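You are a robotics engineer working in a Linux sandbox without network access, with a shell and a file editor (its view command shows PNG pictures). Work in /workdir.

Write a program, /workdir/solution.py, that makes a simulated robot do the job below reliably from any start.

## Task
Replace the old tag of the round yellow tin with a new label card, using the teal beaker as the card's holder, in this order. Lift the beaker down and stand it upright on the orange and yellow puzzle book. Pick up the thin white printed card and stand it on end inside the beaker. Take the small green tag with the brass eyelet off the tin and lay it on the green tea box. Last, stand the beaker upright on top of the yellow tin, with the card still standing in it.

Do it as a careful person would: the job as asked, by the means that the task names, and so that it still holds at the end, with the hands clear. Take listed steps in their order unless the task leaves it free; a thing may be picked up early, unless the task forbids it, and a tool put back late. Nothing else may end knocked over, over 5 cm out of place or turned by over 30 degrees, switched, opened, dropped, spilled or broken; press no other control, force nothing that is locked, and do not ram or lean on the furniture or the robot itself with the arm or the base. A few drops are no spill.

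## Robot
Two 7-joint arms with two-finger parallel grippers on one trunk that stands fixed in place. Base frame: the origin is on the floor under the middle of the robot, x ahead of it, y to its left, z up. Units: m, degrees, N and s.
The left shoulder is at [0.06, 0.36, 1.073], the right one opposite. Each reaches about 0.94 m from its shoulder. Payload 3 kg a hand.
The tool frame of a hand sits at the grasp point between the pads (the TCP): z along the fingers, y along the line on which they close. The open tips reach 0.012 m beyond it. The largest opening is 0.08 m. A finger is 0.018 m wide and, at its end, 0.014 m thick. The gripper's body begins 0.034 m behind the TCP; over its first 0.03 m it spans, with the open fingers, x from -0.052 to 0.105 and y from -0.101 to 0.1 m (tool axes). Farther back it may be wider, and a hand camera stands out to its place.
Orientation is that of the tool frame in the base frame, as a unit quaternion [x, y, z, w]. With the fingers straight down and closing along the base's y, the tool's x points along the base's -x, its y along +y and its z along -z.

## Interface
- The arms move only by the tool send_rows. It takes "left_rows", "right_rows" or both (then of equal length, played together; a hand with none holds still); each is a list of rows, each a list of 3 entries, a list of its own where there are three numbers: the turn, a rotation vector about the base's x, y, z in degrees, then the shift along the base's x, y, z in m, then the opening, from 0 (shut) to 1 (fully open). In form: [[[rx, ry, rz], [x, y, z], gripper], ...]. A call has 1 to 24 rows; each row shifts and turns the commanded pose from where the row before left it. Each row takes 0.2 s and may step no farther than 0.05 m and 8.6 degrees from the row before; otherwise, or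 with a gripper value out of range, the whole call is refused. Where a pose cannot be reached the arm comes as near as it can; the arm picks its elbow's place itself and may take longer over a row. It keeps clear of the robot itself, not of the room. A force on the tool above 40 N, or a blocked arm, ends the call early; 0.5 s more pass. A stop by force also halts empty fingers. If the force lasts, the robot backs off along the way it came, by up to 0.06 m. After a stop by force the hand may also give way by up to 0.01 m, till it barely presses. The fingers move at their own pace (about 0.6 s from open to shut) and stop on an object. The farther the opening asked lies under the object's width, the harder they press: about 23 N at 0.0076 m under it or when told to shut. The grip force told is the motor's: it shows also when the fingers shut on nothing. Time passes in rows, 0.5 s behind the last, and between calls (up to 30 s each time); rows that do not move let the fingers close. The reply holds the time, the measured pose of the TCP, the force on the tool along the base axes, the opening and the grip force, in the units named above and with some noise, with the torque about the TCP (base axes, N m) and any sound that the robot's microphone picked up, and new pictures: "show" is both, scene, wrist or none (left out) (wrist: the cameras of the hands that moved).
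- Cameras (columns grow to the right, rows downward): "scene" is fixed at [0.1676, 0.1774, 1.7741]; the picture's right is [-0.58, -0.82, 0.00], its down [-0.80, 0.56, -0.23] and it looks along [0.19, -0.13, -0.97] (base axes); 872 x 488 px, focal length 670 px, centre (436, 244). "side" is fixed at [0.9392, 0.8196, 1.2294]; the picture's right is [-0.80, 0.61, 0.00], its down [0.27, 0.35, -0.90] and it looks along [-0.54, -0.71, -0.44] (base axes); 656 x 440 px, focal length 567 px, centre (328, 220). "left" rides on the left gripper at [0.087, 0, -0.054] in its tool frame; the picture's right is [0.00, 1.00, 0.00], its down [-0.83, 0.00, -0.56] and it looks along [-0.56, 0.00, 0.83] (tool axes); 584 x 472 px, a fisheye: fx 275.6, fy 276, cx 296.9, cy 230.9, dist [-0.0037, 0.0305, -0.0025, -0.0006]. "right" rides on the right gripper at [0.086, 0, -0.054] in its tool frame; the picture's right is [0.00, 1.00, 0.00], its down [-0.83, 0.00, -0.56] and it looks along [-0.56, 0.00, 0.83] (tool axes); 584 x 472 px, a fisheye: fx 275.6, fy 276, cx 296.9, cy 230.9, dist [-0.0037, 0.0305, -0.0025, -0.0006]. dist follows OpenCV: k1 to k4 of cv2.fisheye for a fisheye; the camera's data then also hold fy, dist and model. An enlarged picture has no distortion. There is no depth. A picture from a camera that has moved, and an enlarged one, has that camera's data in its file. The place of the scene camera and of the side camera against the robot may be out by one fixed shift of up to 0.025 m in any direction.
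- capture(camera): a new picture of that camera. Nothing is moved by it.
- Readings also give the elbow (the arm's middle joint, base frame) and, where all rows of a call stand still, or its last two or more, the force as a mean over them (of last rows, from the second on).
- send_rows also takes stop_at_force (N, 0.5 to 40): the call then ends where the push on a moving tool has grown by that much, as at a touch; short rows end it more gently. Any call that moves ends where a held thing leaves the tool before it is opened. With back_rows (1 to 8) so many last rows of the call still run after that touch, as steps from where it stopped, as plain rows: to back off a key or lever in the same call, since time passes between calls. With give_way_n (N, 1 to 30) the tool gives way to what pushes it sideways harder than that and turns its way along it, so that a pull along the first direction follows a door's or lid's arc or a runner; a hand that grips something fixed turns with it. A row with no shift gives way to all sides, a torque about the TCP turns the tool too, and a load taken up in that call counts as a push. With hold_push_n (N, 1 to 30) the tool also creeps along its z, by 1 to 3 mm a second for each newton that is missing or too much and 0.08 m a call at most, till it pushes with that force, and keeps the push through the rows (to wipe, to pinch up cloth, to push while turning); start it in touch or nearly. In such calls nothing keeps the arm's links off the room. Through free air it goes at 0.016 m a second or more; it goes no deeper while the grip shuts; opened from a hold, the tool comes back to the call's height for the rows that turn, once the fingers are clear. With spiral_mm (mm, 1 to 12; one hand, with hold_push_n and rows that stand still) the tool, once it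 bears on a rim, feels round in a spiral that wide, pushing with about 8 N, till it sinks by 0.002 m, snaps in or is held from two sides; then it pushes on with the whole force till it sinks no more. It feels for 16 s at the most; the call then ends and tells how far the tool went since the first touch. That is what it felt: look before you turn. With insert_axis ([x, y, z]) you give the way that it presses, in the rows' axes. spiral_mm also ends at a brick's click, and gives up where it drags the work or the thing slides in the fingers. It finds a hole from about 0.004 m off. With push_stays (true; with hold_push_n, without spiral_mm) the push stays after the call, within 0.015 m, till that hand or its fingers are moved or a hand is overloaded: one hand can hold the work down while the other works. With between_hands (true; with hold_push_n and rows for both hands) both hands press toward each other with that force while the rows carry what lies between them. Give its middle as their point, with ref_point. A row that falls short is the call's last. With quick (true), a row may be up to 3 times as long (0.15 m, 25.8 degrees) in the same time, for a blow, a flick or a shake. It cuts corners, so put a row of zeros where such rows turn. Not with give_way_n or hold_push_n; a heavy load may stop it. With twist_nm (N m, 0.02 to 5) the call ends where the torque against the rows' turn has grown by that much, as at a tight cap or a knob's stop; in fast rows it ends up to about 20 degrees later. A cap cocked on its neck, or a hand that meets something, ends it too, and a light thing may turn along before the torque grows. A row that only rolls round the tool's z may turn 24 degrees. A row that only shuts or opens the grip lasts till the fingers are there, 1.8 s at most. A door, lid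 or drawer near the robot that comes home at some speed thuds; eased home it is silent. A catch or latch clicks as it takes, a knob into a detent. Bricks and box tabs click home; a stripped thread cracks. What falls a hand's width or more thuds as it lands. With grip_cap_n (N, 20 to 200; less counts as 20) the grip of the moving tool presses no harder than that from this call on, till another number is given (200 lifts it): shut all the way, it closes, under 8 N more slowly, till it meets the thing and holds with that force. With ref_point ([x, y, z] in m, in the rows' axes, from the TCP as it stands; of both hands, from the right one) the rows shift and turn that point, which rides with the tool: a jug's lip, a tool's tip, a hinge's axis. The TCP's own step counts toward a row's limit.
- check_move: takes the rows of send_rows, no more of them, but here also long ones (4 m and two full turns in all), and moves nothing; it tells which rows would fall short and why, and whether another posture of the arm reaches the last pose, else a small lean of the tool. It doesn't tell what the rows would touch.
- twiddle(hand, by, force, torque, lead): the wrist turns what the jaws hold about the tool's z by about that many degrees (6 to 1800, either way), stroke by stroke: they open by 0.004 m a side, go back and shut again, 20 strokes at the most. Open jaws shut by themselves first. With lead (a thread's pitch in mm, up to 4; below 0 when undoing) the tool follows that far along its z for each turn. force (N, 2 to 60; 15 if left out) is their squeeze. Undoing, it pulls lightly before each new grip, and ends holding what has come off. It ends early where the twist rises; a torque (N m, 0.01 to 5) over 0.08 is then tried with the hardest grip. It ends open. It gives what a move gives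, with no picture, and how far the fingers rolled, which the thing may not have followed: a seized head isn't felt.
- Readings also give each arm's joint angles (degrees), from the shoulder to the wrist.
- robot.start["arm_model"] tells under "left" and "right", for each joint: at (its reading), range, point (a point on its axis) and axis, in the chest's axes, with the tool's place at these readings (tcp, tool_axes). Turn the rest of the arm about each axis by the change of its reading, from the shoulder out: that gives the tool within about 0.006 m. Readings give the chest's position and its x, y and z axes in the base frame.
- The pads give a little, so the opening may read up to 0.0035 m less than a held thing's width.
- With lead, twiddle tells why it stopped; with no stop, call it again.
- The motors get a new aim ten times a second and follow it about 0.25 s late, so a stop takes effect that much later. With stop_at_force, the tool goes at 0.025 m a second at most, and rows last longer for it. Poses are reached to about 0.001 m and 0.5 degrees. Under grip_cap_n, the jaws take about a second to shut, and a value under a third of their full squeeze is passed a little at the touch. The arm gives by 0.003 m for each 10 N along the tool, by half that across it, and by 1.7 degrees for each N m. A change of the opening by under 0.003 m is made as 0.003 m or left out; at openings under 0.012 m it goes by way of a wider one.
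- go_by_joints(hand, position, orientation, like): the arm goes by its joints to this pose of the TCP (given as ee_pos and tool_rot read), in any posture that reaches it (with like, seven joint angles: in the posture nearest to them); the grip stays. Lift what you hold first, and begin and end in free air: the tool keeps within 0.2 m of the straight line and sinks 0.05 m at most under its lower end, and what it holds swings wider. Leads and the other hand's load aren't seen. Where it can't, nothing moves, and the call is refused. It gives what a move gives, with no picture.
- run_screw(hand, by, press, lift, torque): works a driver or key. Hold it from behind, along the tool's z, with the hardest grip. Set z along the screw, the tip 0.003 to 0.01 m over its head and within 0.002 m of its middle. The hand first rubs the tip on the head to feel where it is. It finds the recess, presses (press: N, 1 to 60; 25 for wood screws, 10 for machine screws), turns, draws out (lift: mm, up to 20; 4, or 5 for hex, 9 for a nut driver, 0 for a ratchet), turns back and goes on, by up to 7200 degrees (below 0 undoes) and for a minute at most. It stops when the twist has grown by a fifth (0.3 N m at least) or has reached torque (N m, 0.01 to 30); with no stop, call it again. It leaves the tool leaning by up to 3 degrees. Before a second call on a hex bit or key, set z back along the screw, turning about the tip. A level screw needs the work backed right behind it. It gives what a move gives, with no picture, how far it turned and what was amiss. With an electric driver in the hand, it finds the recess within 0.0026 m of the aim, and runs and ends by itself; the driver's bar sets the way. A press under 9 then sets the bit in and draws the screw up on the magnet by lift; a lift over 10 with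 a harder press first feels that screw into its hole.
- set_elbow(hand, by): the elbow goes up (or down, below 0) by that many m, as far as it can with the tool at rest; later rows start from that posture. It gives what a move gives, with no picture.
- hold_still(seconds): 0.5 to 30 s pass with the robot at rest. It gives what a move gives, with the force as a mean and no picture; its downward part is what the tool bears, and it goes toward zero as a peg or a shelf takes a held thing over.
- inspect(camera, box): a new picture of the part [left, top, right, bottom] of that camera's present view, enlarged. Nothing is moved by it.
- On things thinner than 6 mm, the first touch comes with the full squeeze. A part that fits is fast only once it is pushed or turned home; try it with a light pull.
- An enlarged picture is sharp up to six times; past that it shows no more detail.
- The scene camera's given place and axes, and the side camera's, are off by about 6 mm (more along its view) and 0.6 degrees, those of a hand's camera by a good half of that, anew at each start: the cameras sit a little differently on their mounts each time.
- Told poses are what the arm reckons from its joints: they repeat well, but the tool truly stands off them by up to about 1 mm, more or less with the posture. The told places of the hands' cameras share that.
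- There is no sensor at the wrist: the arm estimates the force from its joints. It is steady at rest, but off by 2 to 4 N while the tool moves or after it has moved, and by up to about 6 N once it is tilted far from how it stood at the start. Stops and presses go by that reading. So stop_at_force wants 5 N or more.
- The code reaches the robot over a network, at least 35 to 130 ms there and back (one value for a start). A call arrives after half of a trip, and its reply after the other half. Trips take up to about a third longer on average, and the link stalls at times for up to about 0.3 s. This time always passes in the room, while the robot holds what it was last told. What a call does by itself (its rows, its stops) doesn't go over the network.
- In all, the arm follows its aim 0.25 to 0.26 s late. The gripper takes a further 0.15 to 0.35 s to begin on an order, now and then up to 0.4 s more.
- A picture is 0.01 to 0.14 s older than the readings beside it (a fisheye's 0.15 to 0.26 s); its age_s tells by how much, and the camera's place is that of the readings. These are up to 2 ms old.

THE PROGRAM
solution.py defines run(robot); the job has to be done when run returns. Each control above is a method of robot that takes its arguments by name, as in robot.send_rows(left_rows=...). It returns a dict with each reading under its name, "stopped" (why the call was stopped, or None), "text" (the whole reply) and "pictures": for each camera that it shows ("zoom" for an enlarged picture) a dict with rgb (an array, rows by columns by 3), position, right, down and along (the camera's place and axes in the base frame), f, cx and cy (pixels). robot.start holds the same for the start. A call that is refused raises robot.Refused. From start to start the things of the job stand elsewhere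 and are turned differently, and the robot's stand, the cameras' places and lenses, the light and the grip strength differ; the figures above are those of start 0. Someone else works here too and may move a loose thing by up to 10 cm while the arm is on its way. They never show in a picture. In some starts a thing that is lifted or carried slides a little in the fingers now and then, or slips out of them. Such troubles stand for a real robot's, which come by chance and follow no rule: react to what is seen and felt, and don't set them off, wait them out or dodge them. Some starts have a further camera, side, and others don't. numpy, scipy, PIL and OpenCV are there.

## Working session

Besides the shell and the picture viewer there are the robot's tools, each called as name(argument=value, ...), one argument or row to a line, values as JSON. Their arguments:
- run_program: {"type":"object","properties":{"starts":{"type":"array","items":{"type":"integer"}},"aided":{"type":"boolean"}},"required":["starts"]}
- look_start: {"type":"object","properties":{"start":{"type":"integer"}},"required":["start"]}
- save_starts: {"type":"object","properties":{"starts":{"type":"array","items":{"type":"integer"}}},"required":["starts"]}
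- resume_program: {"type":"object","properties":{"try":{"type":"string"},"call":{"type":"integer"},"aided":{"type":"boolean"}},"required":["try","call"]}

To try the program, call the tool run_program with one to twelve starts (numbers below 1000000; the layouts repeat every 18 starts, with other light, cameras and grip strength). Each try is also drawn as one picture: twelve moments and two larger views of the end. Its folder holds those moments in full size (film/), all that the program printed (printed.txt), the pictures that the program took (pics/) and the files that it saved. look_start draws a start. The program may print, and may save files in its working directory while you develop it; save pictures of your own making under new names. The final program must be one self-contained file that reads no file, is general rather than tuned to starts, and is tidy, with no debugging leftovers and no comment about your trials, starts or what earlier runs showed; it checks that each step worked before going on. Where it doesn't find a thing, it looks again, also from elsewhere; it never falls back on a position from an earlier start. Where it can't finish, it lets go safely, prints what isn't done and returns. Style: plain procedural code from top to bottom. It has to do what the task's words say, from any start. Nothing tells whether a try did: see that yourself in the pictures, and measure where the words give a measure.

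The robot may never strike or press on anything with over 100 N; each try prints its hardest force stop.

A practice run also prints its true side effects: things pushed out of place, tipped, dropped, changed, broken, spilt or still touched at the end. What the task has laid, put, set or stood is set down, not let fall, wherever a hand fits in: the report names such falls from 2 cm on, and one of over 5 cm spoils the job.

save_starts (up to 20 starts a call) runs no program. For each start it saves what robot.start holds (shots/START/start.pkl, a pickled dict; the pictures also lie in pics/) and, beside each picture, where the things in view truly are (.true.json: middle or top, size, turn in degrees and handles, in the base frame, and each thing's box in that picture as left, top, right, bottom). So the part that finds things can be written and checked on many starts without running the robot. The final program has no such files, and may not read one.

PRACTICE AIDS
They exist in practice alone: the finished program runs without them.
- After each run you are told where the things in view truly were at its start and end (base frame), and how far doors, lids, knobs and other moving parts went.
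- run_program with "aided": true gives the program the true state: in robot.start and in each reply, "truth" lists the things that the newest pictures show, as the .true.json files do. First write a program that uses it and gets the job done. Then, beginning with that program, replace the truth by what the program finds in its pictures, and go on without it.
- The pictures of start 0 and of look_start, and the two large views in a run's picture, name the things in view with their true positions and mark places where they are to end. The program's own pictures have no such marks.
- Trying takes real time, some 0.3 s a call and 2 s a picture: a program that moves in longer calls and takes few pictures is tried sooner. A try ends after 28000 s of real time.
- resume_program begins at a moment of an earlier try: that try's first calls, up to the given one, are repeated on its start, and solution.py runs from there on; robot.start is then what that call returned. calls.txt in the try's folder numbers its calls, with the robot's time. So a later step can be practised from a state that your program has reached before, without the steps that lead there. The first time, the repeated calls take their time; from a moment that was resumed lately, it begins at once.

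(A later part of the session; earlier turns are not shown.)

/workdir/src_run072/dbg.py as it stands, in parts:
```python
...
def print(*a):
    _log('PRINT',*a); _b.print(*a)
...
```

run_program(
  starts=[147,148,149,150,151,152,153,154,155,156,157,158],
  aided=false,
)

```text
start 147: the program ran to its end; ended at 260 s after 114 calls; force stops 0; side effects: none; picture: runs/072_start147/film.png
truly, at the start (base frame, m): picnic beaker middle [0.48, 0.345, 0.755], turned -90.0 degrees; puzzle book middle [0.373, -0.324, 0.634], turned -82.0 degrees; code card middle [0.53, 0.125, 0.76], turned -90.0 degrees; tarp tab with an open eyelet middle [0.745, 0.151, 0.687], turned -90.0 degrees; tea box middle [0.48, 0.345, 0.667], turned -90.0 degrees; mint tin middle [0.745, 0.151, 0.655], turned -90.0 degrees; speaker key middle [0.762, -0.065, 0.716], slid to -0.0 (shut 0.0, open 0.003); candles box middle [0.53, 0.125, 0.695], turned -90.0 degrees; fan rotor middle [0.821, -0.319, 0.996], turned to 0.0 degrees (shut 0.0, open 360.0); cordless fan middle [0.822, -0.313, 0.867], turned -98.0 degrees; portable speaker middle [0.762, -0.065, 0.672], turned -98.0 degrees; snack packet middle [0.456, -0.155, 0.64], turned -65.0 degrees
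truly, at the end (base frame, m): picnic beaker middle [0.746, 0.151, 0.73], turned -105.0 degrees; puzzle book middle [0.373, -0.324, 0.634], turned -82.0 degrees; code card middle [0.746, 0.152, 0.735], turned 103.0 degrees; tarp tab with an open eyelet middle [0.48, 0.352, 0.712], turned 0.0 degrees; tea box middle [0.48, 0.345, 0.667], turned -90.0 degrees; mint tin middle [0.745, 0.151, 0.655], turned -90.0 degrees
truly, parts that move: speaker key slides from 0 (shut) to 3 (open) mm: -0 at the start, -0 to -0 on the way, -0 at the end; fan rotor turns from 0 (shut) to 360 (open) degrees: 0 at the start, 0 to 0 on the way, 0 at the end; fan speed key slides from 0 (shut) to 3 (open) mm: -0 at the start, -0 to -0 on the way, -0 at the end

start 148: the program ran to its end; ended at 256 s after 114 calls; force stops 0; side effects: none; picture: runs/072_start148/film.png
truly, at the start (base frame, m): picnic beaker middle [0.48, 0.345, 0.755], turned -90.0 degrees; puzzle book middle [0.373, -0.324, 0.634], turned -82.0 degrees; code card middle [0.53, 0.125, 0.76], turned -90.0 degrees; tarp tab with an open eyelet middle [0.745, 0.151, 0.687], turned -90.0 degrees; tea box middle [0.48, 0.345, 0.667], turned -90.0 degrees; mint tin middle [0.745, 0.151, 0.655], turned -90.0 degrees; candles box middle [0.53, 0.125, 0.695], turned -90.0 degrees; snack packet middle [0.456, -0.155, 0.64], turned -65.0 degrees; speaker key middle [0.762, -0.066, 0.716], slid to -0.0 (shut 0.0, open 0.003); fan rotor middle [0.821, -0.319, 0.996], turned to 0.0 degrees (shut 0.0, open 360.0); card box middle [0.294, 0.043, 0.662], turned -115.0 degrees; cordless fan middle [0.822, -0.314, 0.867], turned -98.0 degrees
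truly, at the end (base frame, m): picnic beaker middle [0.746, 0.15, 0.73], turned -104.0 degrees; puzzle book middle [0.373, -0.324, 0.634], turned -82.0 degrees; code card middle [0.744, 0.15, 0.735], turned -146.0 degrees; tarp tab with an open eyelet middle [0.481, 0.345, 0.712], turned -90.0 degrees; tea box middle [0.48, 0.345, 0.667], turned -90.0 degrees; mint tin middle [0.745, 0.151, 0.655], turned -90.0 degrees
truly, parts that move: speaker key slides from 0 (shut) to 3 (open) mm: -0 at the start, -0 to -0 on the way, -0 at the end; fan rotor turns from 0 (shut) to 360 (open) degrees: 0 at the start, 0 to 0 on the way, 0 at the end; fan speed key slides from 0 (shut) to 3 (open) mm: -0 at the start, -0 to -0 on the way, -0 at the end

start 149: the program ran to its end; ended at 256 s after 116 calls; force stops 0; side effects: none; picture: runs/072_start149/film.png
truly, at the start (base frame, m): picnic beaker middle [0.53, 0.395, 0.755], turned -90.0 degrees; puzzle book middle [0.423, -0.274, 0.634], turned -82.0 degrees; code card middle [0.58, 0.175, 0.76], turned -90.0 degrees; tarp tab with an open eyelet middle [0.795, 0.201, 0.687], turned -90.0 degrees; tea box middle [0.53, 0.395, 0.667], turned -90.0 degrees; mint tin middle [0.795, 0.201, 0.655], turned -90.0 degrees; fan rotor middle [0.871, -0.269, 0.996], turned to 0.0 degrees (shut 0.0, open 360.0); cordless fan middle [0.872, -0.264, 0.867], turned -98.0 degrees; speaker key middle [0.812, -0.016, 0.716], slid to -0.0 (shut 0.0, open 0.003); portable speaker middle [0.812, -0.016, 0.672], turned -98.0 degrees; candles box middle [0.58, 0.175, 0.695], turned -90.0 degrees; fan speed key middle [0.813, -0.21, 0.667], slid to -0.0 (shut 0.0, open 0.003); leather handbag middle [0.662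, -0.293, 0.717], turned -140.0 degrees; snack packet middle [0.506, -0.105, 0.64], turned -65.0 degrees
truly, at the end (base frame, m): picnic beaker middle [0.798, 0.201, 0.73], turned -113.0 degrees; puzzle book middle [0.423, -0.274, 0.634], turned -82.0 degrees; code card middle [0.798, 0.201, 0.735], turned -149.0 degrees; tarp tab with an open eyelet middle [0.531, 0.389, 0.712], turned -89.0 degrees; tea box middle [0.53, 0.395, 0.667], turned -90.0 degrees; mint tin middle [0.795, 0.2, 0.655], turned -90.0 degrees
truly, parts that move: fan rotor turns from 0 (shut) to 360 (open) degrees: 0 at the start, 0 to 0 on the way, 0 at the end; speaker key slides from 0 (shut) to 3 (open) mm: -0 at the start, -0 to -0 on the way, -0 at the end; fan speed key slides from 0 (shut) to 3 (open) mm: -0 at the start, -0 to -0 on the way, -0 at the end

start 150: the program ran to its end; ended at 251 s after 113 calls; force stops 0; side effects: none; picture: runs/072_start150/film.png
truly, at the start (base frame, m): picnic beaker middle [0.48, 0.395, 0.755], turned -90.0 degrees; puzzle book middle [0.373, -0.274, 0.634], turned -82.0 degrees; code card middle [0.53, 0.175, 0.76], turned -90.0 degrees; tarp tab with an open eyelet middle [0.745, 0.201, 0.687], turned -90.0 degrees; tea box middle [0.48, 0.395, 0.667], turned -90.0 degrees; mint tin middle [0.745, 0.201, 0.655], turned -90.0 degrees; speaker key middle [0.762, -0.015, 0.716], slid to -0.0 (shut 0.0, open 0.003); candles box middle [0.53, 0.175, 0.695], turned -90.0 degrees; fan rotor middle [0.821, -0.269, 0.996], turned to 0.0 degrees (shut 0.0, open 360.0); cordless fan middle [0.822, -0.263, 0.867], turned -98.0 degrees; portable speaker middle [0.762, -0.015, 0.672], turned -98.0 degrees; snack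 packet middle [0.456, -0.105, 0.64], turned -65.0 degrees
truly, at the end (base frame, m): picnic beaker middle [0.746, 0.201, 0.73], turned -108.0 degrees; puzzle book middle [0.373, -0.274, 0.634], turned -82.0 degrees; code card middle [0.746, 0.2, 0.735], turned -83.0 degrees; tarp tab with an open eyelet middle [0.481, 0.395, 0.712], turned -90.0 degrees; tea box middle [0.48, 0.395, 0.667], turned -90.0 degrees; mint tin middle [0.745, 0.201, 0.655], turned -90.0 degrees
truly, parts that move: speaker key slides from 0 (shut) to 3 (open) mm: -0 at the start, -0 to -0 on the way, -0 at the end; fan rotor turns from 0 (shut) to 360 (open) degrees: 0 at the start, 0 to 0 on the way, 0 at the end; fan speed key slides from 0 (shut) to 3 (open) mm: -0 at the start, -0 to -0 on the way, -0 at the end

start 151: the program ran to its end; ended at 246 s after 113 calls; force stops 0; side effects: none; picture: runs/072_start151/film.png
truly, at the start (base frame, m): picnic beaker middle [0.48, 0.295, 0.755], turned -90.0 degrees; puzzle book middle [0.373, -0.374, 0.634], turned -82.0 degrees; code card middle [0.53, 0.075, 0.76], turned -90.0 degrees; tarp tab with an open eyelet middle [0.745, 0.101, 0.687], turned -90.0 degrees; tea box middle [0.48, 0.295, 0.667], turned -90.0 degrees; mint tin middle [0.745, 0.101, 0.655], turned -90.0 degrees; fan rotor middle [0.821, -0.369, 0.996], turned to 0.0 degrees (shut 0.0, open 360.0); cordless fan middle [0.822, -0.364, 0.867], turned -98.0 degrees; speaker key middle [0.762, -0.116, 0.716], slid to -0.0 (shut 0.0, open 0.003); snack packet middle [0.456, -0.205, 0.64], turned -65.0 degrees; candles box middle [0.53, 0.075, 0.695], turned -90.0 degrees; portable speaker middle [0.762, -0.116, 0.672], turned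 -98.0 degrees; leather handbag middle [0.612, -0.393, 0.717], turned -140.0 degrees
truly, at the end (base frame, m): picnic beaker middle [0.746, 0.101, 0.73], turned -101.0 degrees; puzzle book middle [0.373, -0.374, 0.634], turned -82.0 degrees; code card middle [0.748, 0.102, 0.735], turned 33.0 degrees; tarp tab with an open eyelet middle [0.48, 0.295, 0.712], turned -90.0 degrees; tea box middle [0.48, 0.295, 0.667], turned -90.0 degrees; mint tin middle [0.745, 0.101, 0.655], turned -90.0 degrees
truly, parts that move: fan rotor turns from 0 (shut) to 360 (open) degrees: 0 at the start, 0 to 0 on the way, 0 at the end; speaker key slides from 0 (shut) to 3 (open) mm: -0 at the start, -0 to -0 on the way, -0 at the end; fan speed key slides from 0 (shut) to 3 (open) mm: -0 at the start, -0 to -0 on the way, -0 at the end

start 152: the program ran to its end; ended at 264 s after 114 calls; force stops 0; side effects: none; picture: runs/072_start152/film.png
truly, at the start (base frame, m): picnic beaker middle [0.53, 0.295, 0.755], turned -90.0 degrees; puzzle book middle [0.423, -0.374, 0.634], turned -82.0 degrees; code card middle [0.58, 0.075, 0.76], turned -90.0 degrees; tarp tab with an open eyelet middle [0.795, 0.101, 0.687], turned -90.0 degrees; tea box middle [0.53, 0.295, 0.667], turned -90.0 degrees; mint tin middle [0.795, 0.101, 0.655], turned -90.0 degrees; candles box middle [0.58, 0.075, 0.695], turned -90.0 degrees; card box middle [0.344, -0.007, 0.662], turned -115.0 degrees; snack packet middle [0.506, -0.205, 0.64], turned -65.0 degrees
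truly, at the end (base frame, m): picnic beaker middle [0.795, 0.1, 0.73], turned -102.0 degrees; puzzle book middle [0.423, -0.374, 0.634], turned -82.0 degrees; code card middle [0.795, 0.101, 0.746], turned 53.0 degrees; tarp tab with an open eyelet middle [0.532, 0.296, 0.712], turned -90.0 degrees; tea box middle [0.53, 0.295, 0.667], turned -90.0 degrees; mint tin middle [0.795, 0.101, 0.655], turned -90.0 degrees
truly, parts that move: fan speed key slides from 0 (shut) to 3 (open) mm: -0 at the start, -0 to -0 on the way, -0 at the end; speaker key slides from 0 (shut) to 3 (open) mm: -0 at the start, -0 to -0 on the way, -0 at the end; fan rotor turns from 0 (shut) to 360 (open) degrees: 0 at the start, 0 to 0 on the way, 0 at the end

start 153: the program ran to its end; ended at 246 s after 115 calls; force stops 0; side effects: none; picture: runs/072_start153/film.png
truly, at the start (base frame, m): picnic beaker middle [0.53, 0.395, 0.755], turned -90.0 degrees; puzzle book middle [0.423, -0.274, 0.634], turned -82.0 degrees; code card middle [0.58, 0.175, 0.76], turned -90.0 degrees; tarp tab with an open eyelet middle [0.795, 0.201, 0.687], turned -90.0 degrees; tea box middle [0.53, 0.395, 0.667], turned -90.0 degrees; mint tin middle [0.795, 0.201, 0.655], turned -90.0 degrees; candles box middle [0.58, 0.175, 0.695], turned -90.0 degrees; snack packet middle [0.506, -0.105, 0.64], turned -65.0 degrees; fan rotor middle [0.871, -0.269, 0.996], turned to 0.0 degrees (shut 0.0, open 360.0); speaker key middle [0.812, -0.016, 0.716], slid to -0.0 (shut 0.0, open 0.003); card box middle [0.344, 0.093, 0.662], turned -115.0 degrees
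truly, at the end (base frame, m): picnic beaker middle [0.798, 0.201, 0.73], turned -114.0 degrees; puzzle book middle [0.423, -0.274, 0.634], turned -82.0 degrees; code card middle [0.799, 0.2, 0.735], turned -42.0 degrees; tarp tab with an open eyelet middle [0.531, 0.395, 0.712], turned -94.0 degrees; tea box middle [0.53, 0.395, 0.667], turned -90.0 degrees; mint tin middle [0.795, 0.2, 0.655], turned -90.0 degrees
truly, parts that move: fan rotor turns from 0 (shut) to 360 (open) degrees: 0 at the start, 0 to 0 on the way, 0 at the end; speaker key slides from 0 (shut) to 3 (open) mm: -0 at the start, -0 to -0 on the way, -0 at the end; fan speed key slides from 0 (shut) to 3 (open) mm: -0 at the start, -0 to -0 on the way, -0 at the end

start 154: the program ran to its end; ended at 256 s after 113 calls; force stops 0; side effects: none; picture: runs/072_start154/film.png
truly, at the start (base frame, m): picnic beaker middle [0.48, 0.345, 0.755], turned -90.0 degrees; puzzle book middle [0.373, -0.324, 0.634], turned -82.0 degrees; code card middle [0.53, 0.125, 0.76], turned -90.0 degrees; tarp tab with an open eyelet middle [0.745, 0.151, 0.687], turned -90.0 degrees; tea box middle [0.48, 0.345, 0.667], turned -90.0 degrees; mint tin middle [0.745, 0.151, 0.655], turned -90.0 degrees; fan rotor middle [0.821, -0.319, 0.996], turned to 0.0 degrees (shut 0.0, open 360.0); cordless fan middle [0.822, -0.314, 0.867], turned -98.0 degrees; candles box middle [0.53, 0.125, 0.695], turned -90.0 degrees; speaker key middle [0.762, -0.066, 0.716], slid to -0.0 (shut 0.0, open 0.003)
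truly, at the end (base frame, m): picnic beaker middle [0.747, 0.15, 0.73], turned -105.0 degrees; puzzle book middle [0.373, -0.324, 0.634], turned -82.0 degrees; code card middle [0.746, 0.151, 0.735], turned 114.0 degrees; tarp tab with an open eyelet middle [0.481, 0.345, 0.712], turned -90.0 degrees; tea box middle [0.48, 0.345, 0.667], turned -90.0 degrees; mint tin middle [0.745, 0.151, 0.655], turned -90.0 degrees
truly, parts that move: fan rotor turns from 0 (shut) to 360 (open) degrees: 0 at the start, 0 to 0 on the way, 0 at the end; speaker key slides from 0 (shut) to 3 (open) mm: -0 at the start, -0 to -0 on the way, -0 at the end; fan speed key slides from 0 (shut) to 3 (open) mm: -0 at the start, -0 to -0 on the way, -0 at the end

start 155: the program ran to its end; ended at 250 s after 113 calls; force stops 0; side effects: none; picture: runs/072_start155/film.png
truly, at the start (base frame, m): picnic beaker middle [0.48, 0.345, 0.755], turned -90.0 degrees; puzzle book middle [0.373, -0.324, 0.634], turned -82.0 degrees; code card middle [0.53, 0.125, 0.76], turned -90.0 degrees; tarp tab with an open eyelet middle [0.745, 0.151, 0.687], turned -90.0 degrees; tea box middle [0.48, 0.345, 0.667], turned -90.0 degrees; mint tin middle [0.745, 0.151, 0.655], turned -90.0 degrees; speaker key middle [0.762, -0.065, 0.716], slid to -0.0 (shut 0.0, open 0.003); candles box middle [0.53, 0.125, 0.695], turned -90.0 degrees; fan rotor middle [0.821, -0.319, 0.996], turned to 0.0 degrees (shut 0.0, open 360.0); portable speaker middle [0.762, -0.065, 0.672], turned -98.0 degrees; cordless fan middle [0.822, -0.313, 0.867], turned -98.0 degrees; snack packet middle [0.456, -0.155, 0.64], turned -65.0 degrees; low bamboo table middle [0.58, 0.045, 0.316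], turned -90.0 degrees
truly, at the end (base frame, m): picnic beaker middle [0.748, 0.151, 0.73], turned -104.0 degrees; puzzle book middle [0.373, -0.324, 0.634], turned -82.0 degrees; code card middle [0.748, 0.15, 0.735], turned -55.0 degrees; tarp tab with an open eyelet middle [0.481, 0.344, 0.712], turned -90.0 degrees; tea box middle [0.48, 0.345, 0.667], turned -90.0 degrees; mint tin middle [0.745, 0.151, 0.655], turned -90.0 degrees
truly, parts that move: speaker key slides from 0 (shut) to 3 (open) mm: -0 at the start, -0 to -0 on the way, -0 at the end; fan rotor turns from 0 (shut) to 360 (open) degrees: 0 at the start, 0 to 0 on the way, 0 at the end; fan speed key slides from 0 (shut) to 3 (open) mm: -0 at the start, -0 to -0 on the way, -0 at the end

start 156: the program ran to its end; ended at 248 s after 115 calls; force stops 0; side effects: none; picture: runs/072_start156/film.png
truly, at the start (base frame, m): picnic beaker middle [0.48, 0.345, 0.755], turned -90.0 degrees; puzzle book middle [0.373, -0.324, 0.634], turned -82.0 degrees; code card middle [0.53, 0.125, 0.76], turned -90.0 degrees; tarp tab with an open eyelet middle [0.745, 0.151, 0.687], turned -90.0 degrees; tea box middle [0.48, 0.345, 0.667], turned -90.0 degrees; mint tin middle [0.745, 0.151, 0.655], turned -90.0 degrees; candles box middle [0.53, 0.125, 0.695], turned -90.0 degrees; snack packet middle [0.456, -0.155, 0.64], turned -65.0 degrees; speaker key middle [0.762, -0.066, 0.716], slid to -0.0 (shut 0.0, open 0.003); fan rotor middle [0.821, -0.319, 0.996], turned to 0.0 degrees (shut 0.0, open 360.0); card box middle [0.294, 0.043, 0.662], turned -115.0 degrees; cordless fan middle [0.822, -0.314, 0.867], turned -98.0 degrees
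truly, at the end (base frame, m): picnic beaker middle [0.746, 0.15, 0.73], turned -105.0 degrees; puzzle book middle [0.373, -0.324, 0.634], turned -82.0 degrees; code card middle [0.746, 0.152, 0.735], turned 92.0 degrees; tarp tab with an open eyelet middle [0.481, 0.345, 0.712], turned -92.0 degrees; tea box middle [0.48, 0.345, 0.667], turned -90.0 degrees; mint tin middle [0.745, 0.151, 0.655], turned -90.0 degrees
truly, parts that move: speaker key slides from 0 (shut) to 3 (open) mm: -0 at the start, -0 to -0 on the way, -0 at the end; fan rotor turns from 0 (shut) to 360 (open) degrees: 0 at the start, 0 to 0 on the way, 0 at the end; fan speed key slides from 0 (shut) to 3 (open) mm: -0 at the start, -0 to -0 on the way, -0 at the end

start 157: the program ran to its end; ended at 247 s after 113 calls; force stops 0; side effects: none; picture: runs/072_start157/film.png
truly, at the start (base frame, m): picnic beaker middle [0.48, 0.395, 0.755], turned -90.0 degrees; puzzle book middle [0.373, -0.274, 0.634], turned -82.0 degrees; code card middle [0.53, 0.175, 0.76], turned -90.0 degrees; tarp tab with an open eyelet middle [0.745, 0.201, 0.687], turned -90.0 degrees; tea box middle [0.48, 0.395, 0.667], turned -90.0 degrees; mint tin middle [0.745, 0.201, 0.655], turned -90.0 degrees; candles box middle [0.53, 0.175, 0.695], turned -90.0 degrees; snack packet middle [0.456, -0.105, 0.64], turned -65.0 degrees; card box middle [0.294, 0.093, 0.662], turned -115.0 degrees; speaker key middle [0.762, -0.015, 0.716], slid to -0.0 (shut 0.0, open 0.003); fan rotor middle [0.821, -0.269, 0.996], turned to 0.0 degrees (shut 0.0, open 360.0); portable speaker middle [0.762, -0.015, 0.672], turned -98.0 degrees
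truly, at the end (base frame, m): picnic beaker middle [0.746, 0.202, 0.73], turned -109.0 degrees; puzzle book middle [0.373, -0.274, 0.634], turned -82.0 degrees; code card middle [0.746, 0.202, 0.735], turned 40.0 degrees; tarp tab with an open eyelet middle [0.482, 0.396, 0.712], turned -90.0 degrees; tea box middle [0.48, 0.395, 0.667], turned -90.0 degrees; mint tin middle [0.745, 0.201, 0.655], turned -90.0 degrees
truly, parts that move: speaker key slides from 0 (shut) to 3 (open) mm: -0 at the start, -0 to -0 on the way, -0 at the end; fan rotor turns from 0 (shut) to 360 (open) degrees: 0 at the start, 0 to 0 on the way, 0 at the end; fan speed key slides from 0 (shut) to 3 (open) mm: -0 at the start, -0 to -0 on the way, -0 at the end

start 158: the program ran to its end; ended at 250 s after 113 calls; force stops 0; side effects: none; picture: runs/072_start158/film.png
truly, at the start (base frame, m): picnic beaker middle [0.48, 0.345, 0.755], turned -90.0 degrees; puzzle book middle [0.373, -0.324, 0.634], turned -82.0 degrees; code card middle [0.53, 0.125, 0.76], turned -90.0 degrees; tarp tab with an open eyelet middle [0.745, 0.151, 0.687], turned -90.0 degrees; tea box middle [0.48, 0.345, 0.667], turned -90.0 degrees; mint tin middle [0.745, 0.151, 0.655], turned -90.0 degrees; candles box middle [0.53, 0.125, 0.695], turned -90.0 degrees; card box middle [0.294, 0.043, 0.662], turned -115.0 degrees; snack packet middle [0.456, -0.155, 0.64], turned -65.0 degrees
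truly, at the end (base frame, m): picnic beaker middle [0.746, 0.152, 0.73], turned -105.0 degrees; puzzle book middle [0.373, -0.324, 0.634], turned -82.0 degrees; code card middle [0.746, 0.152, 0.735], turned -149.0 degrees; tarp tab with an open eyelet middle [0.481, 0.345, 0.712], turned -89.0 degrees; tea box middle [0.48, 0.345, 0.667], turned -90.0 degrees; mint tin middle [0.745, 0.151, 0.655], turned -90.0 degrees
truly, parts that move: fan rotor turns from 0 (shut) to 360 (open) degrees: 0 at the start, 0 to 0 on the way, 0 at the end; fan speed key slides from 0 (shut) to 3 (open) mm: -0 at the start, -0 to -0 on the way, -0 at the end; speaker key slides from 0 (shut) to 3 (open) mm: -0 at the start, -0 to -0 on the way, -0 at the end
```

```bash
cd /workdir && cmp solution.py solution_run072.py && ls runs/072_start147 runs/072_start147/film && for d in runs/072_start*; do echo "$d printed=$(wc -c < $d/printed.txt) $(grep -ciE 'thud|left the tool|heard' $d/calls.txt)"; done; sed -n 1,6p runs/072_start147/calls.txt | cut -c1-200; python - <<'E'
from PIL import Image
import glob
ims=[Image.open(f'runs/072_start{n}/film.png').convert('RGB') for n in range(147,159)]
print(ims[0].size)
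E
```

```text
runs/072_start147:
calls.txt
film
film.png
pics
printed.txt
solution.py

runs/072_start147/film:
00_0s.png
01_13s.png
02_57s.png
03_72s.png
04_94s.png
05_108s.png
06_132s.png
07_148s.png
08_179s.png
09_203s.png
10_241s.png
11_260s.png
runs/072_start147 printed=0 0
runs/072_start148 printed=0 0
runs/072_start149 printed=0 0
runs/072_start150 printed=0 0
runs/072_start151 printed=0 0
runs/072_start152 printed=0 0
runs/072_start153 printed=0 0
runs/072_start154 printed=0 0
runs/072_start155 printed=0 0
runs/072_start156 printed=0 0
runs/072_start157 printed=0 0
runs/072_start158 printed=0 0
1 1.7 s go_by_joints
2 4.8 s go_by_joints
3 8.4 s send_rows
4 9.6 s send_rows
5 12.2 s send_rows
6 13.4 s send_rows
(1280, 1000)
```

View /workdir/runs/072_start147/film.png

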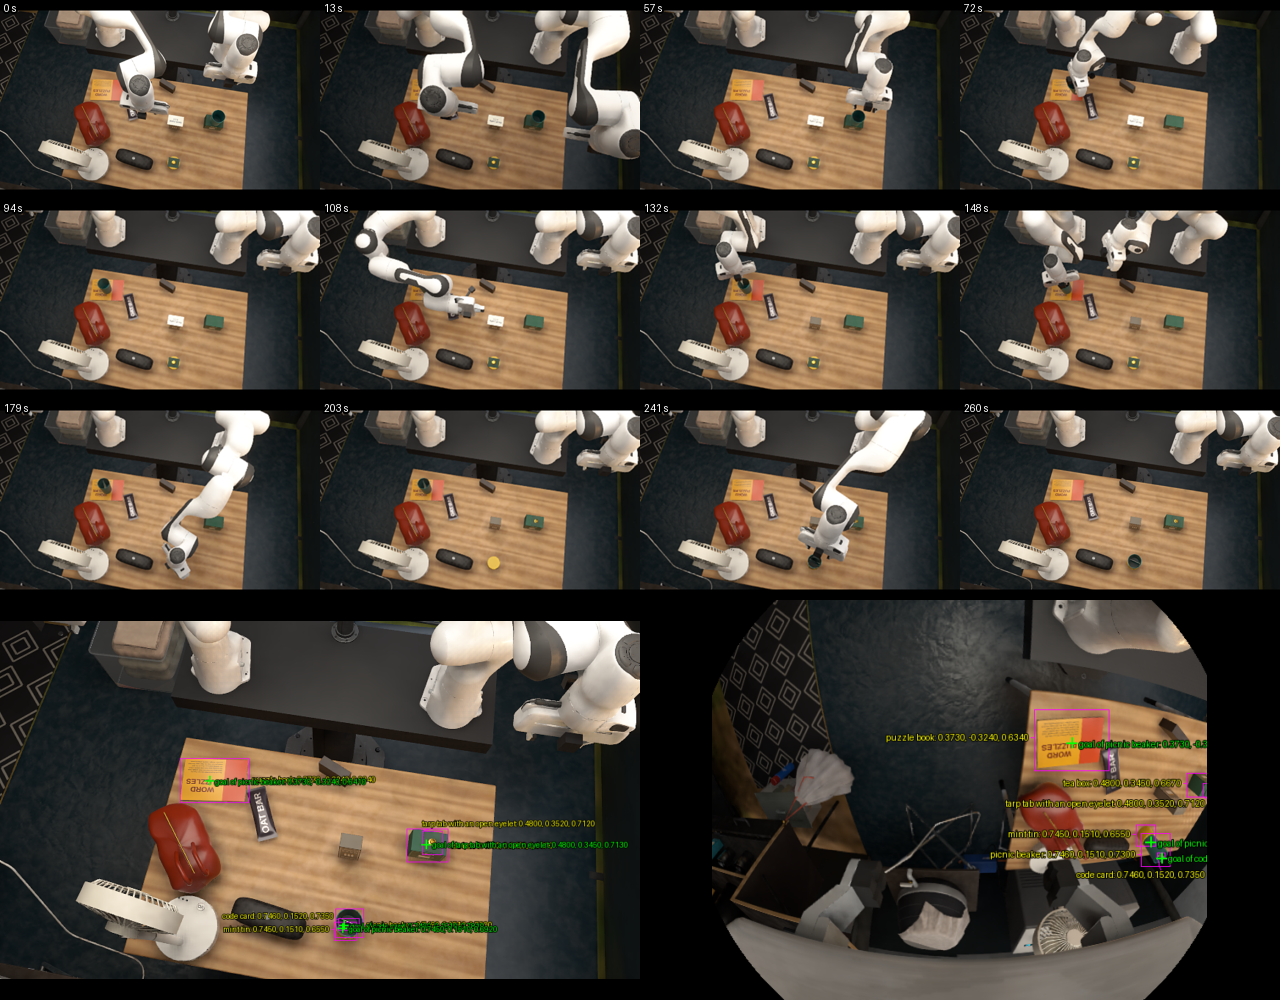

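```bash
cd /workdir && python - <<'E'
from PIL import Image, ImageDraw
import glob
M=Image.new('RGB',(4*436,3*300))
for k,n in enumerate(range(147,159)):
    f=sorted(glob.glob(f'runs/072_start{n}/film/*.png'))[-1]
    im=Image.open(f).convert('RGB'); w,h=im.size
    im=im.crop((int(w*0.15),int(h*0.1),int(w*0.85),h)).resize((436,300),Image.LANCZOS)
    ImageDraw.Draw(im).text((4,4),str(n),fill=(255,255,0))
    M.paste(im,(k%4*436,k//4*300))
M.save('v/ends072.png')
E
```

```text
(no output)
```

View /workdir/v/ends072.png

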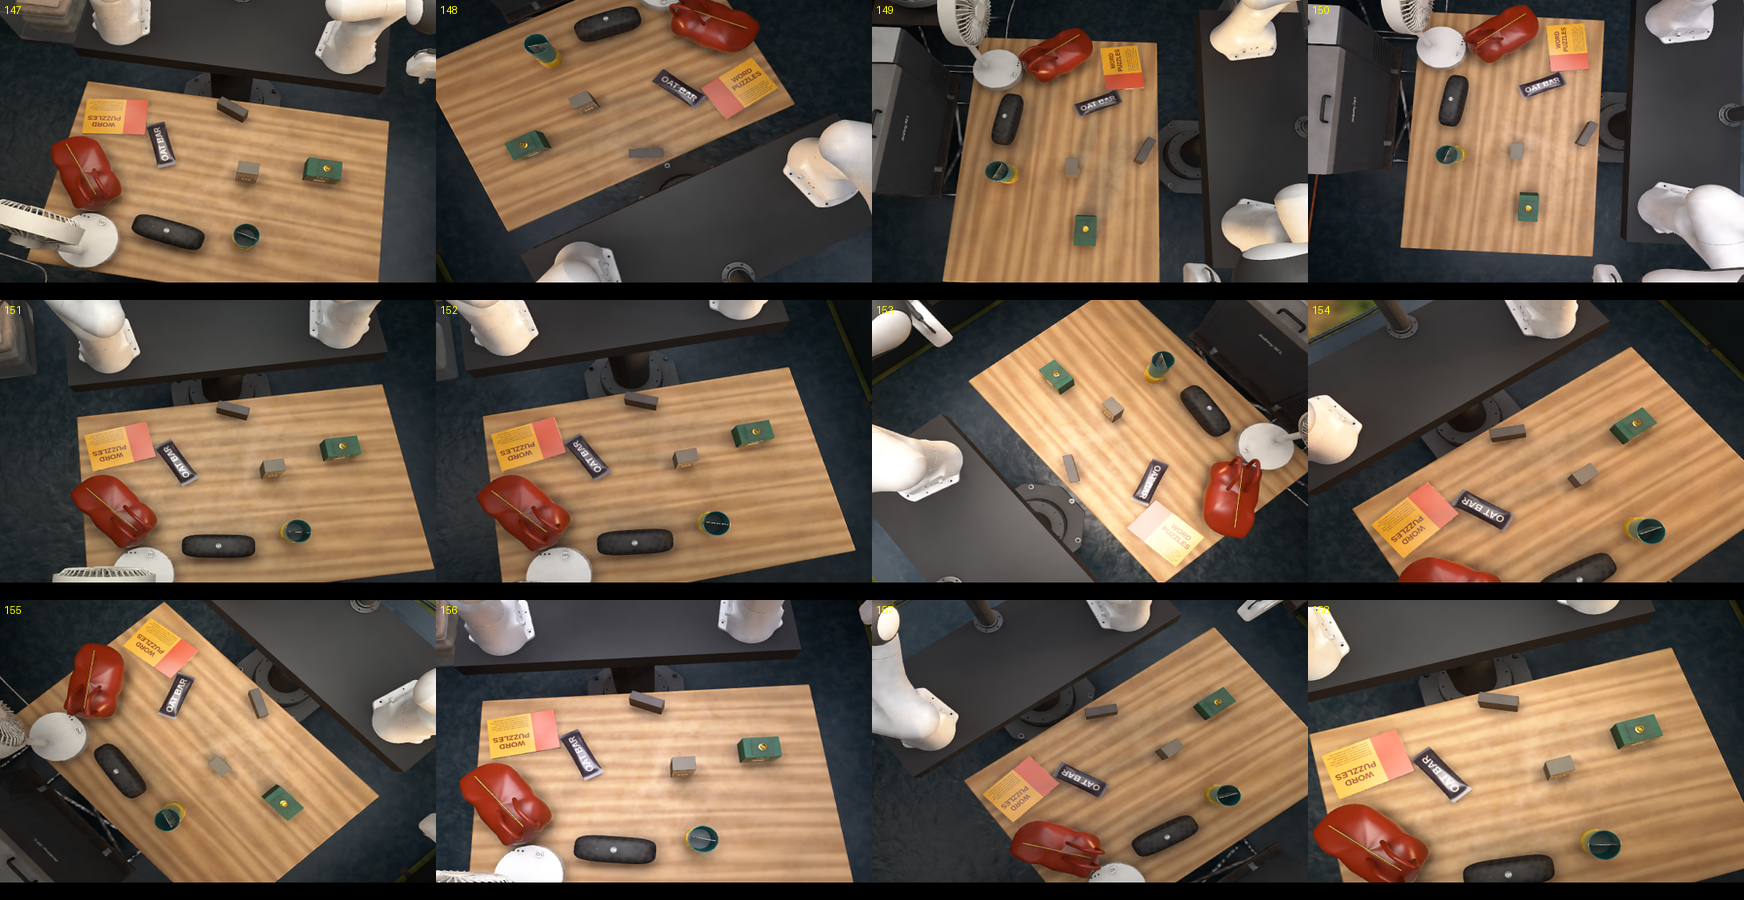

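run_program(
  starts=[123,137,139],
  aided=false,
)

```text
start 123: the program ran to its end; ended at 257 s after 114 calls; force stops 0; side effects: none; picture: runs/073_start123/film.png
truly, at the start (base frame, m): picnic beaker middle [0.48, 0.345, 0.755], turned -90.0 degrees; puzzle book middle [0.373, -0.324, 0.634], turned -82.0 degrees; code card middle [0.53, 0.125, 0.76], turned -90.0 degrees; tarp tab with an open eyelet middle [0.745, 0.151, 0.687], turned -90.0 degrees; tea box middle [0.48, 0.345, 0.667], turned -90.0 degrees; mint tin middle [0.745, 0.151, 0.655], turned -90.0 degrees; fan rotor middle [0.821, -0.319, 0.996], turned to 0.0 degrees (shut 0.0, open 360.0); cordless fan middle [0.822, -0.313, 0.867], turned -98.0 degrees; speaker key middle [0.762, -0.065, 0.716], slid to -0.0 (shut 0.0, open 0.003); candles box middle [0.53, 0.125, 0.695], turned -90.0 degrees; snack packet middle [0.456, -0.155, 0.64], turned -65.0 degrees; portable speaker middle [0.762, -0.065, 0.672], turned -98.0 degrees; leather handbag middle [0.612, -0.342, 0.717], turned -140.0 degrees
truly, at the end (base frame, m): picnic beaker middle [0.745, 0.15, 0.73], turned -105.0 degrees; puzzle book middle [0.373, -0.324, 0.634], turned -82.0 degrees; code card middle [0.745, 0.15, 0.735], turned -162.0 degrees; tarp tab with an open eyelet middle [0.48, 0.35, 0.712], turned 0.0 degrees; tea box middle [0.48, 0.345, 0.667], turned -90.0 degrees; mint tin middle [0.745, 0.151, 0.655], turned -90.0 degrees
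truly, parts that move: fan rotor turns from 0 (shut) to 360 (open) degrees: 0 at the start, 0 to 0 on the way, 0 at the end; speaker key slides from 0 (shut) to 3 (open) mm: -0 at the start, -0 to -0 on the way, -0 at the end; fan speed key slides from 0 (shut) to 3 (open) mm: -0 at the start, -0 to -0 on the way, -0 at the end

start 137: the program ran to its end; ended at 317 s after 137 calls; force stops 0; side effects: none; picture: runs/073_start137/film.png
truly, at the start (base frame, m): picnic beaker middle [0.48, 0.345, 0.755], turned -90.0 degrees; puzzle book middle [0.373, -0.324, 0.634], turned -82.0 degrees; code card middle [0.53, 0.125, 0.76], turned -90.0 degrees; tarp tab with an open eyelet middle [0.745, 0.151, 0.687], turned -90.0 degrees; tea box middle [0.48, 0.345, 0.667], turned -90.0 degrees; mint tin middle [0.745, 0.151, 0.655], turned -90.0 degrees; fan rotor middle [0.821, -0.319, 0.996], turned to 0.0 degrees (shut 0.0, open 360.0); cordless fan middle [0.822, -0.313, 0.867], turned -98.0 degrees; speaker key middle [0.762, -0.065, 0.716], slid to -0.0 (shut 0.0, open 0.003); snack packet middle [0.456, -0.155, 0.64], turned -65.0 degrees; candles box middle [0.53, 0.125, 0.695], turned -90.0 degrees
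truly, at the end (base frame, m): picnic beaker middle [0.746, 0.15, 0.73], turned -108.0 degrees; puzzle book middle [0.373, -0.324, 0.634], turned -82.0 degrees; code card middle [0.744, 0.15, 0.735], turned -175.0 degrees; tarp tab with an open eyelet middle [0.481, 0.344, 0.712], turned -86.0 degrees; tea box middle [0.48, 0.345, 0.667], turned -90.0 degrees; mint tin middle [0.745, 0.151, 0.655], turned -90.0 degrees
truly, parts that move: fan rotor turns from 0 (shut) to 360 (open) degrees: 0 at the start, 0 to 0 on the way, 0 at the end; speaker key slides from 0 (shut) to 3 (open) mm: -0 at the start, -0 to -0 on the way, -0 at the end; fan speed key slides from 0 (shut) to 3 (open) mm: -0 at the start, -0 to -0 on the way, -0 at the end
Trouble: the beaker is no longer in the fingers

start 139: the program ran to its end; ended at 639 s after 296 calls; force stops 0; side effects: none; picture: runs/073_start139/film.png
truly, at the start (base frame, m): picnic beaker middle [0.48, 0.395, 0.755], turned -90.0 degrees; puzzle book middle [0.373, -0.274, 0.634], turned -82.0 degrees; code card middle [0.53, 0.175, 0.76], turned -90.0 degrees; tarp tab with an open eyelet middle [0.745, 0.201, 0.687], turned -90.0 degrees; tea box middle [0.48, 0.395, 0.667], turned -90.0 degrees; mint tin middle [0.745, 0.201, 0.655], turned -90.0 degrees; fan rotor middle [0.821, -0.269, 0.996], turned to 0.0 degrees (shut 0.0, open 360.0); cordless fan middle [0.822, -0.263, 0.867], turned -98.0 degrees; speaker key middle [0.762, -0.015, 0.716], slid to -0.0 (shut 0.0, open 0.003); portable speaker middle [0.762, -0.015, 0.672], turned -98.0 degrees
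truly, at the end (base frame, m): picnic beaker middle [0.748, 0.201, 0.73], turned 117.0 degrees; puzzle book middle [0.373, -0.274, 0.634], turned -82.0 degrees; code card middle [0.747, 0.201, 0.747], turned -172.0 degrees; tarp tab with an open eyelet middle [0.481, 0.395, 0.712], turned -90.0 degrees; tea box middle [0.48, 0.395, 0.667], turned -90.0 degrees; mint tin middle [0.745, 0.201, 0.655], turned -90.0 degrees
truly, parts that move: fan rotor turns from 0 (shut) to 360 (open) degrees: 0 at the start, 0 to 0 on the way, 0 at the end; speaker key slides from 0 (shut) to 3 (open) mm: -0 at the start, -0 to -0 on the way, -0 at the end; fan speed key slides from 0 (shut) to 3 (open) mm: -0 at the start, -0 to -0 on the way, -0 at the end
Trouble: the beaker is no longer in the fingers
Trouble: the beaker is no longer in the fingers
```

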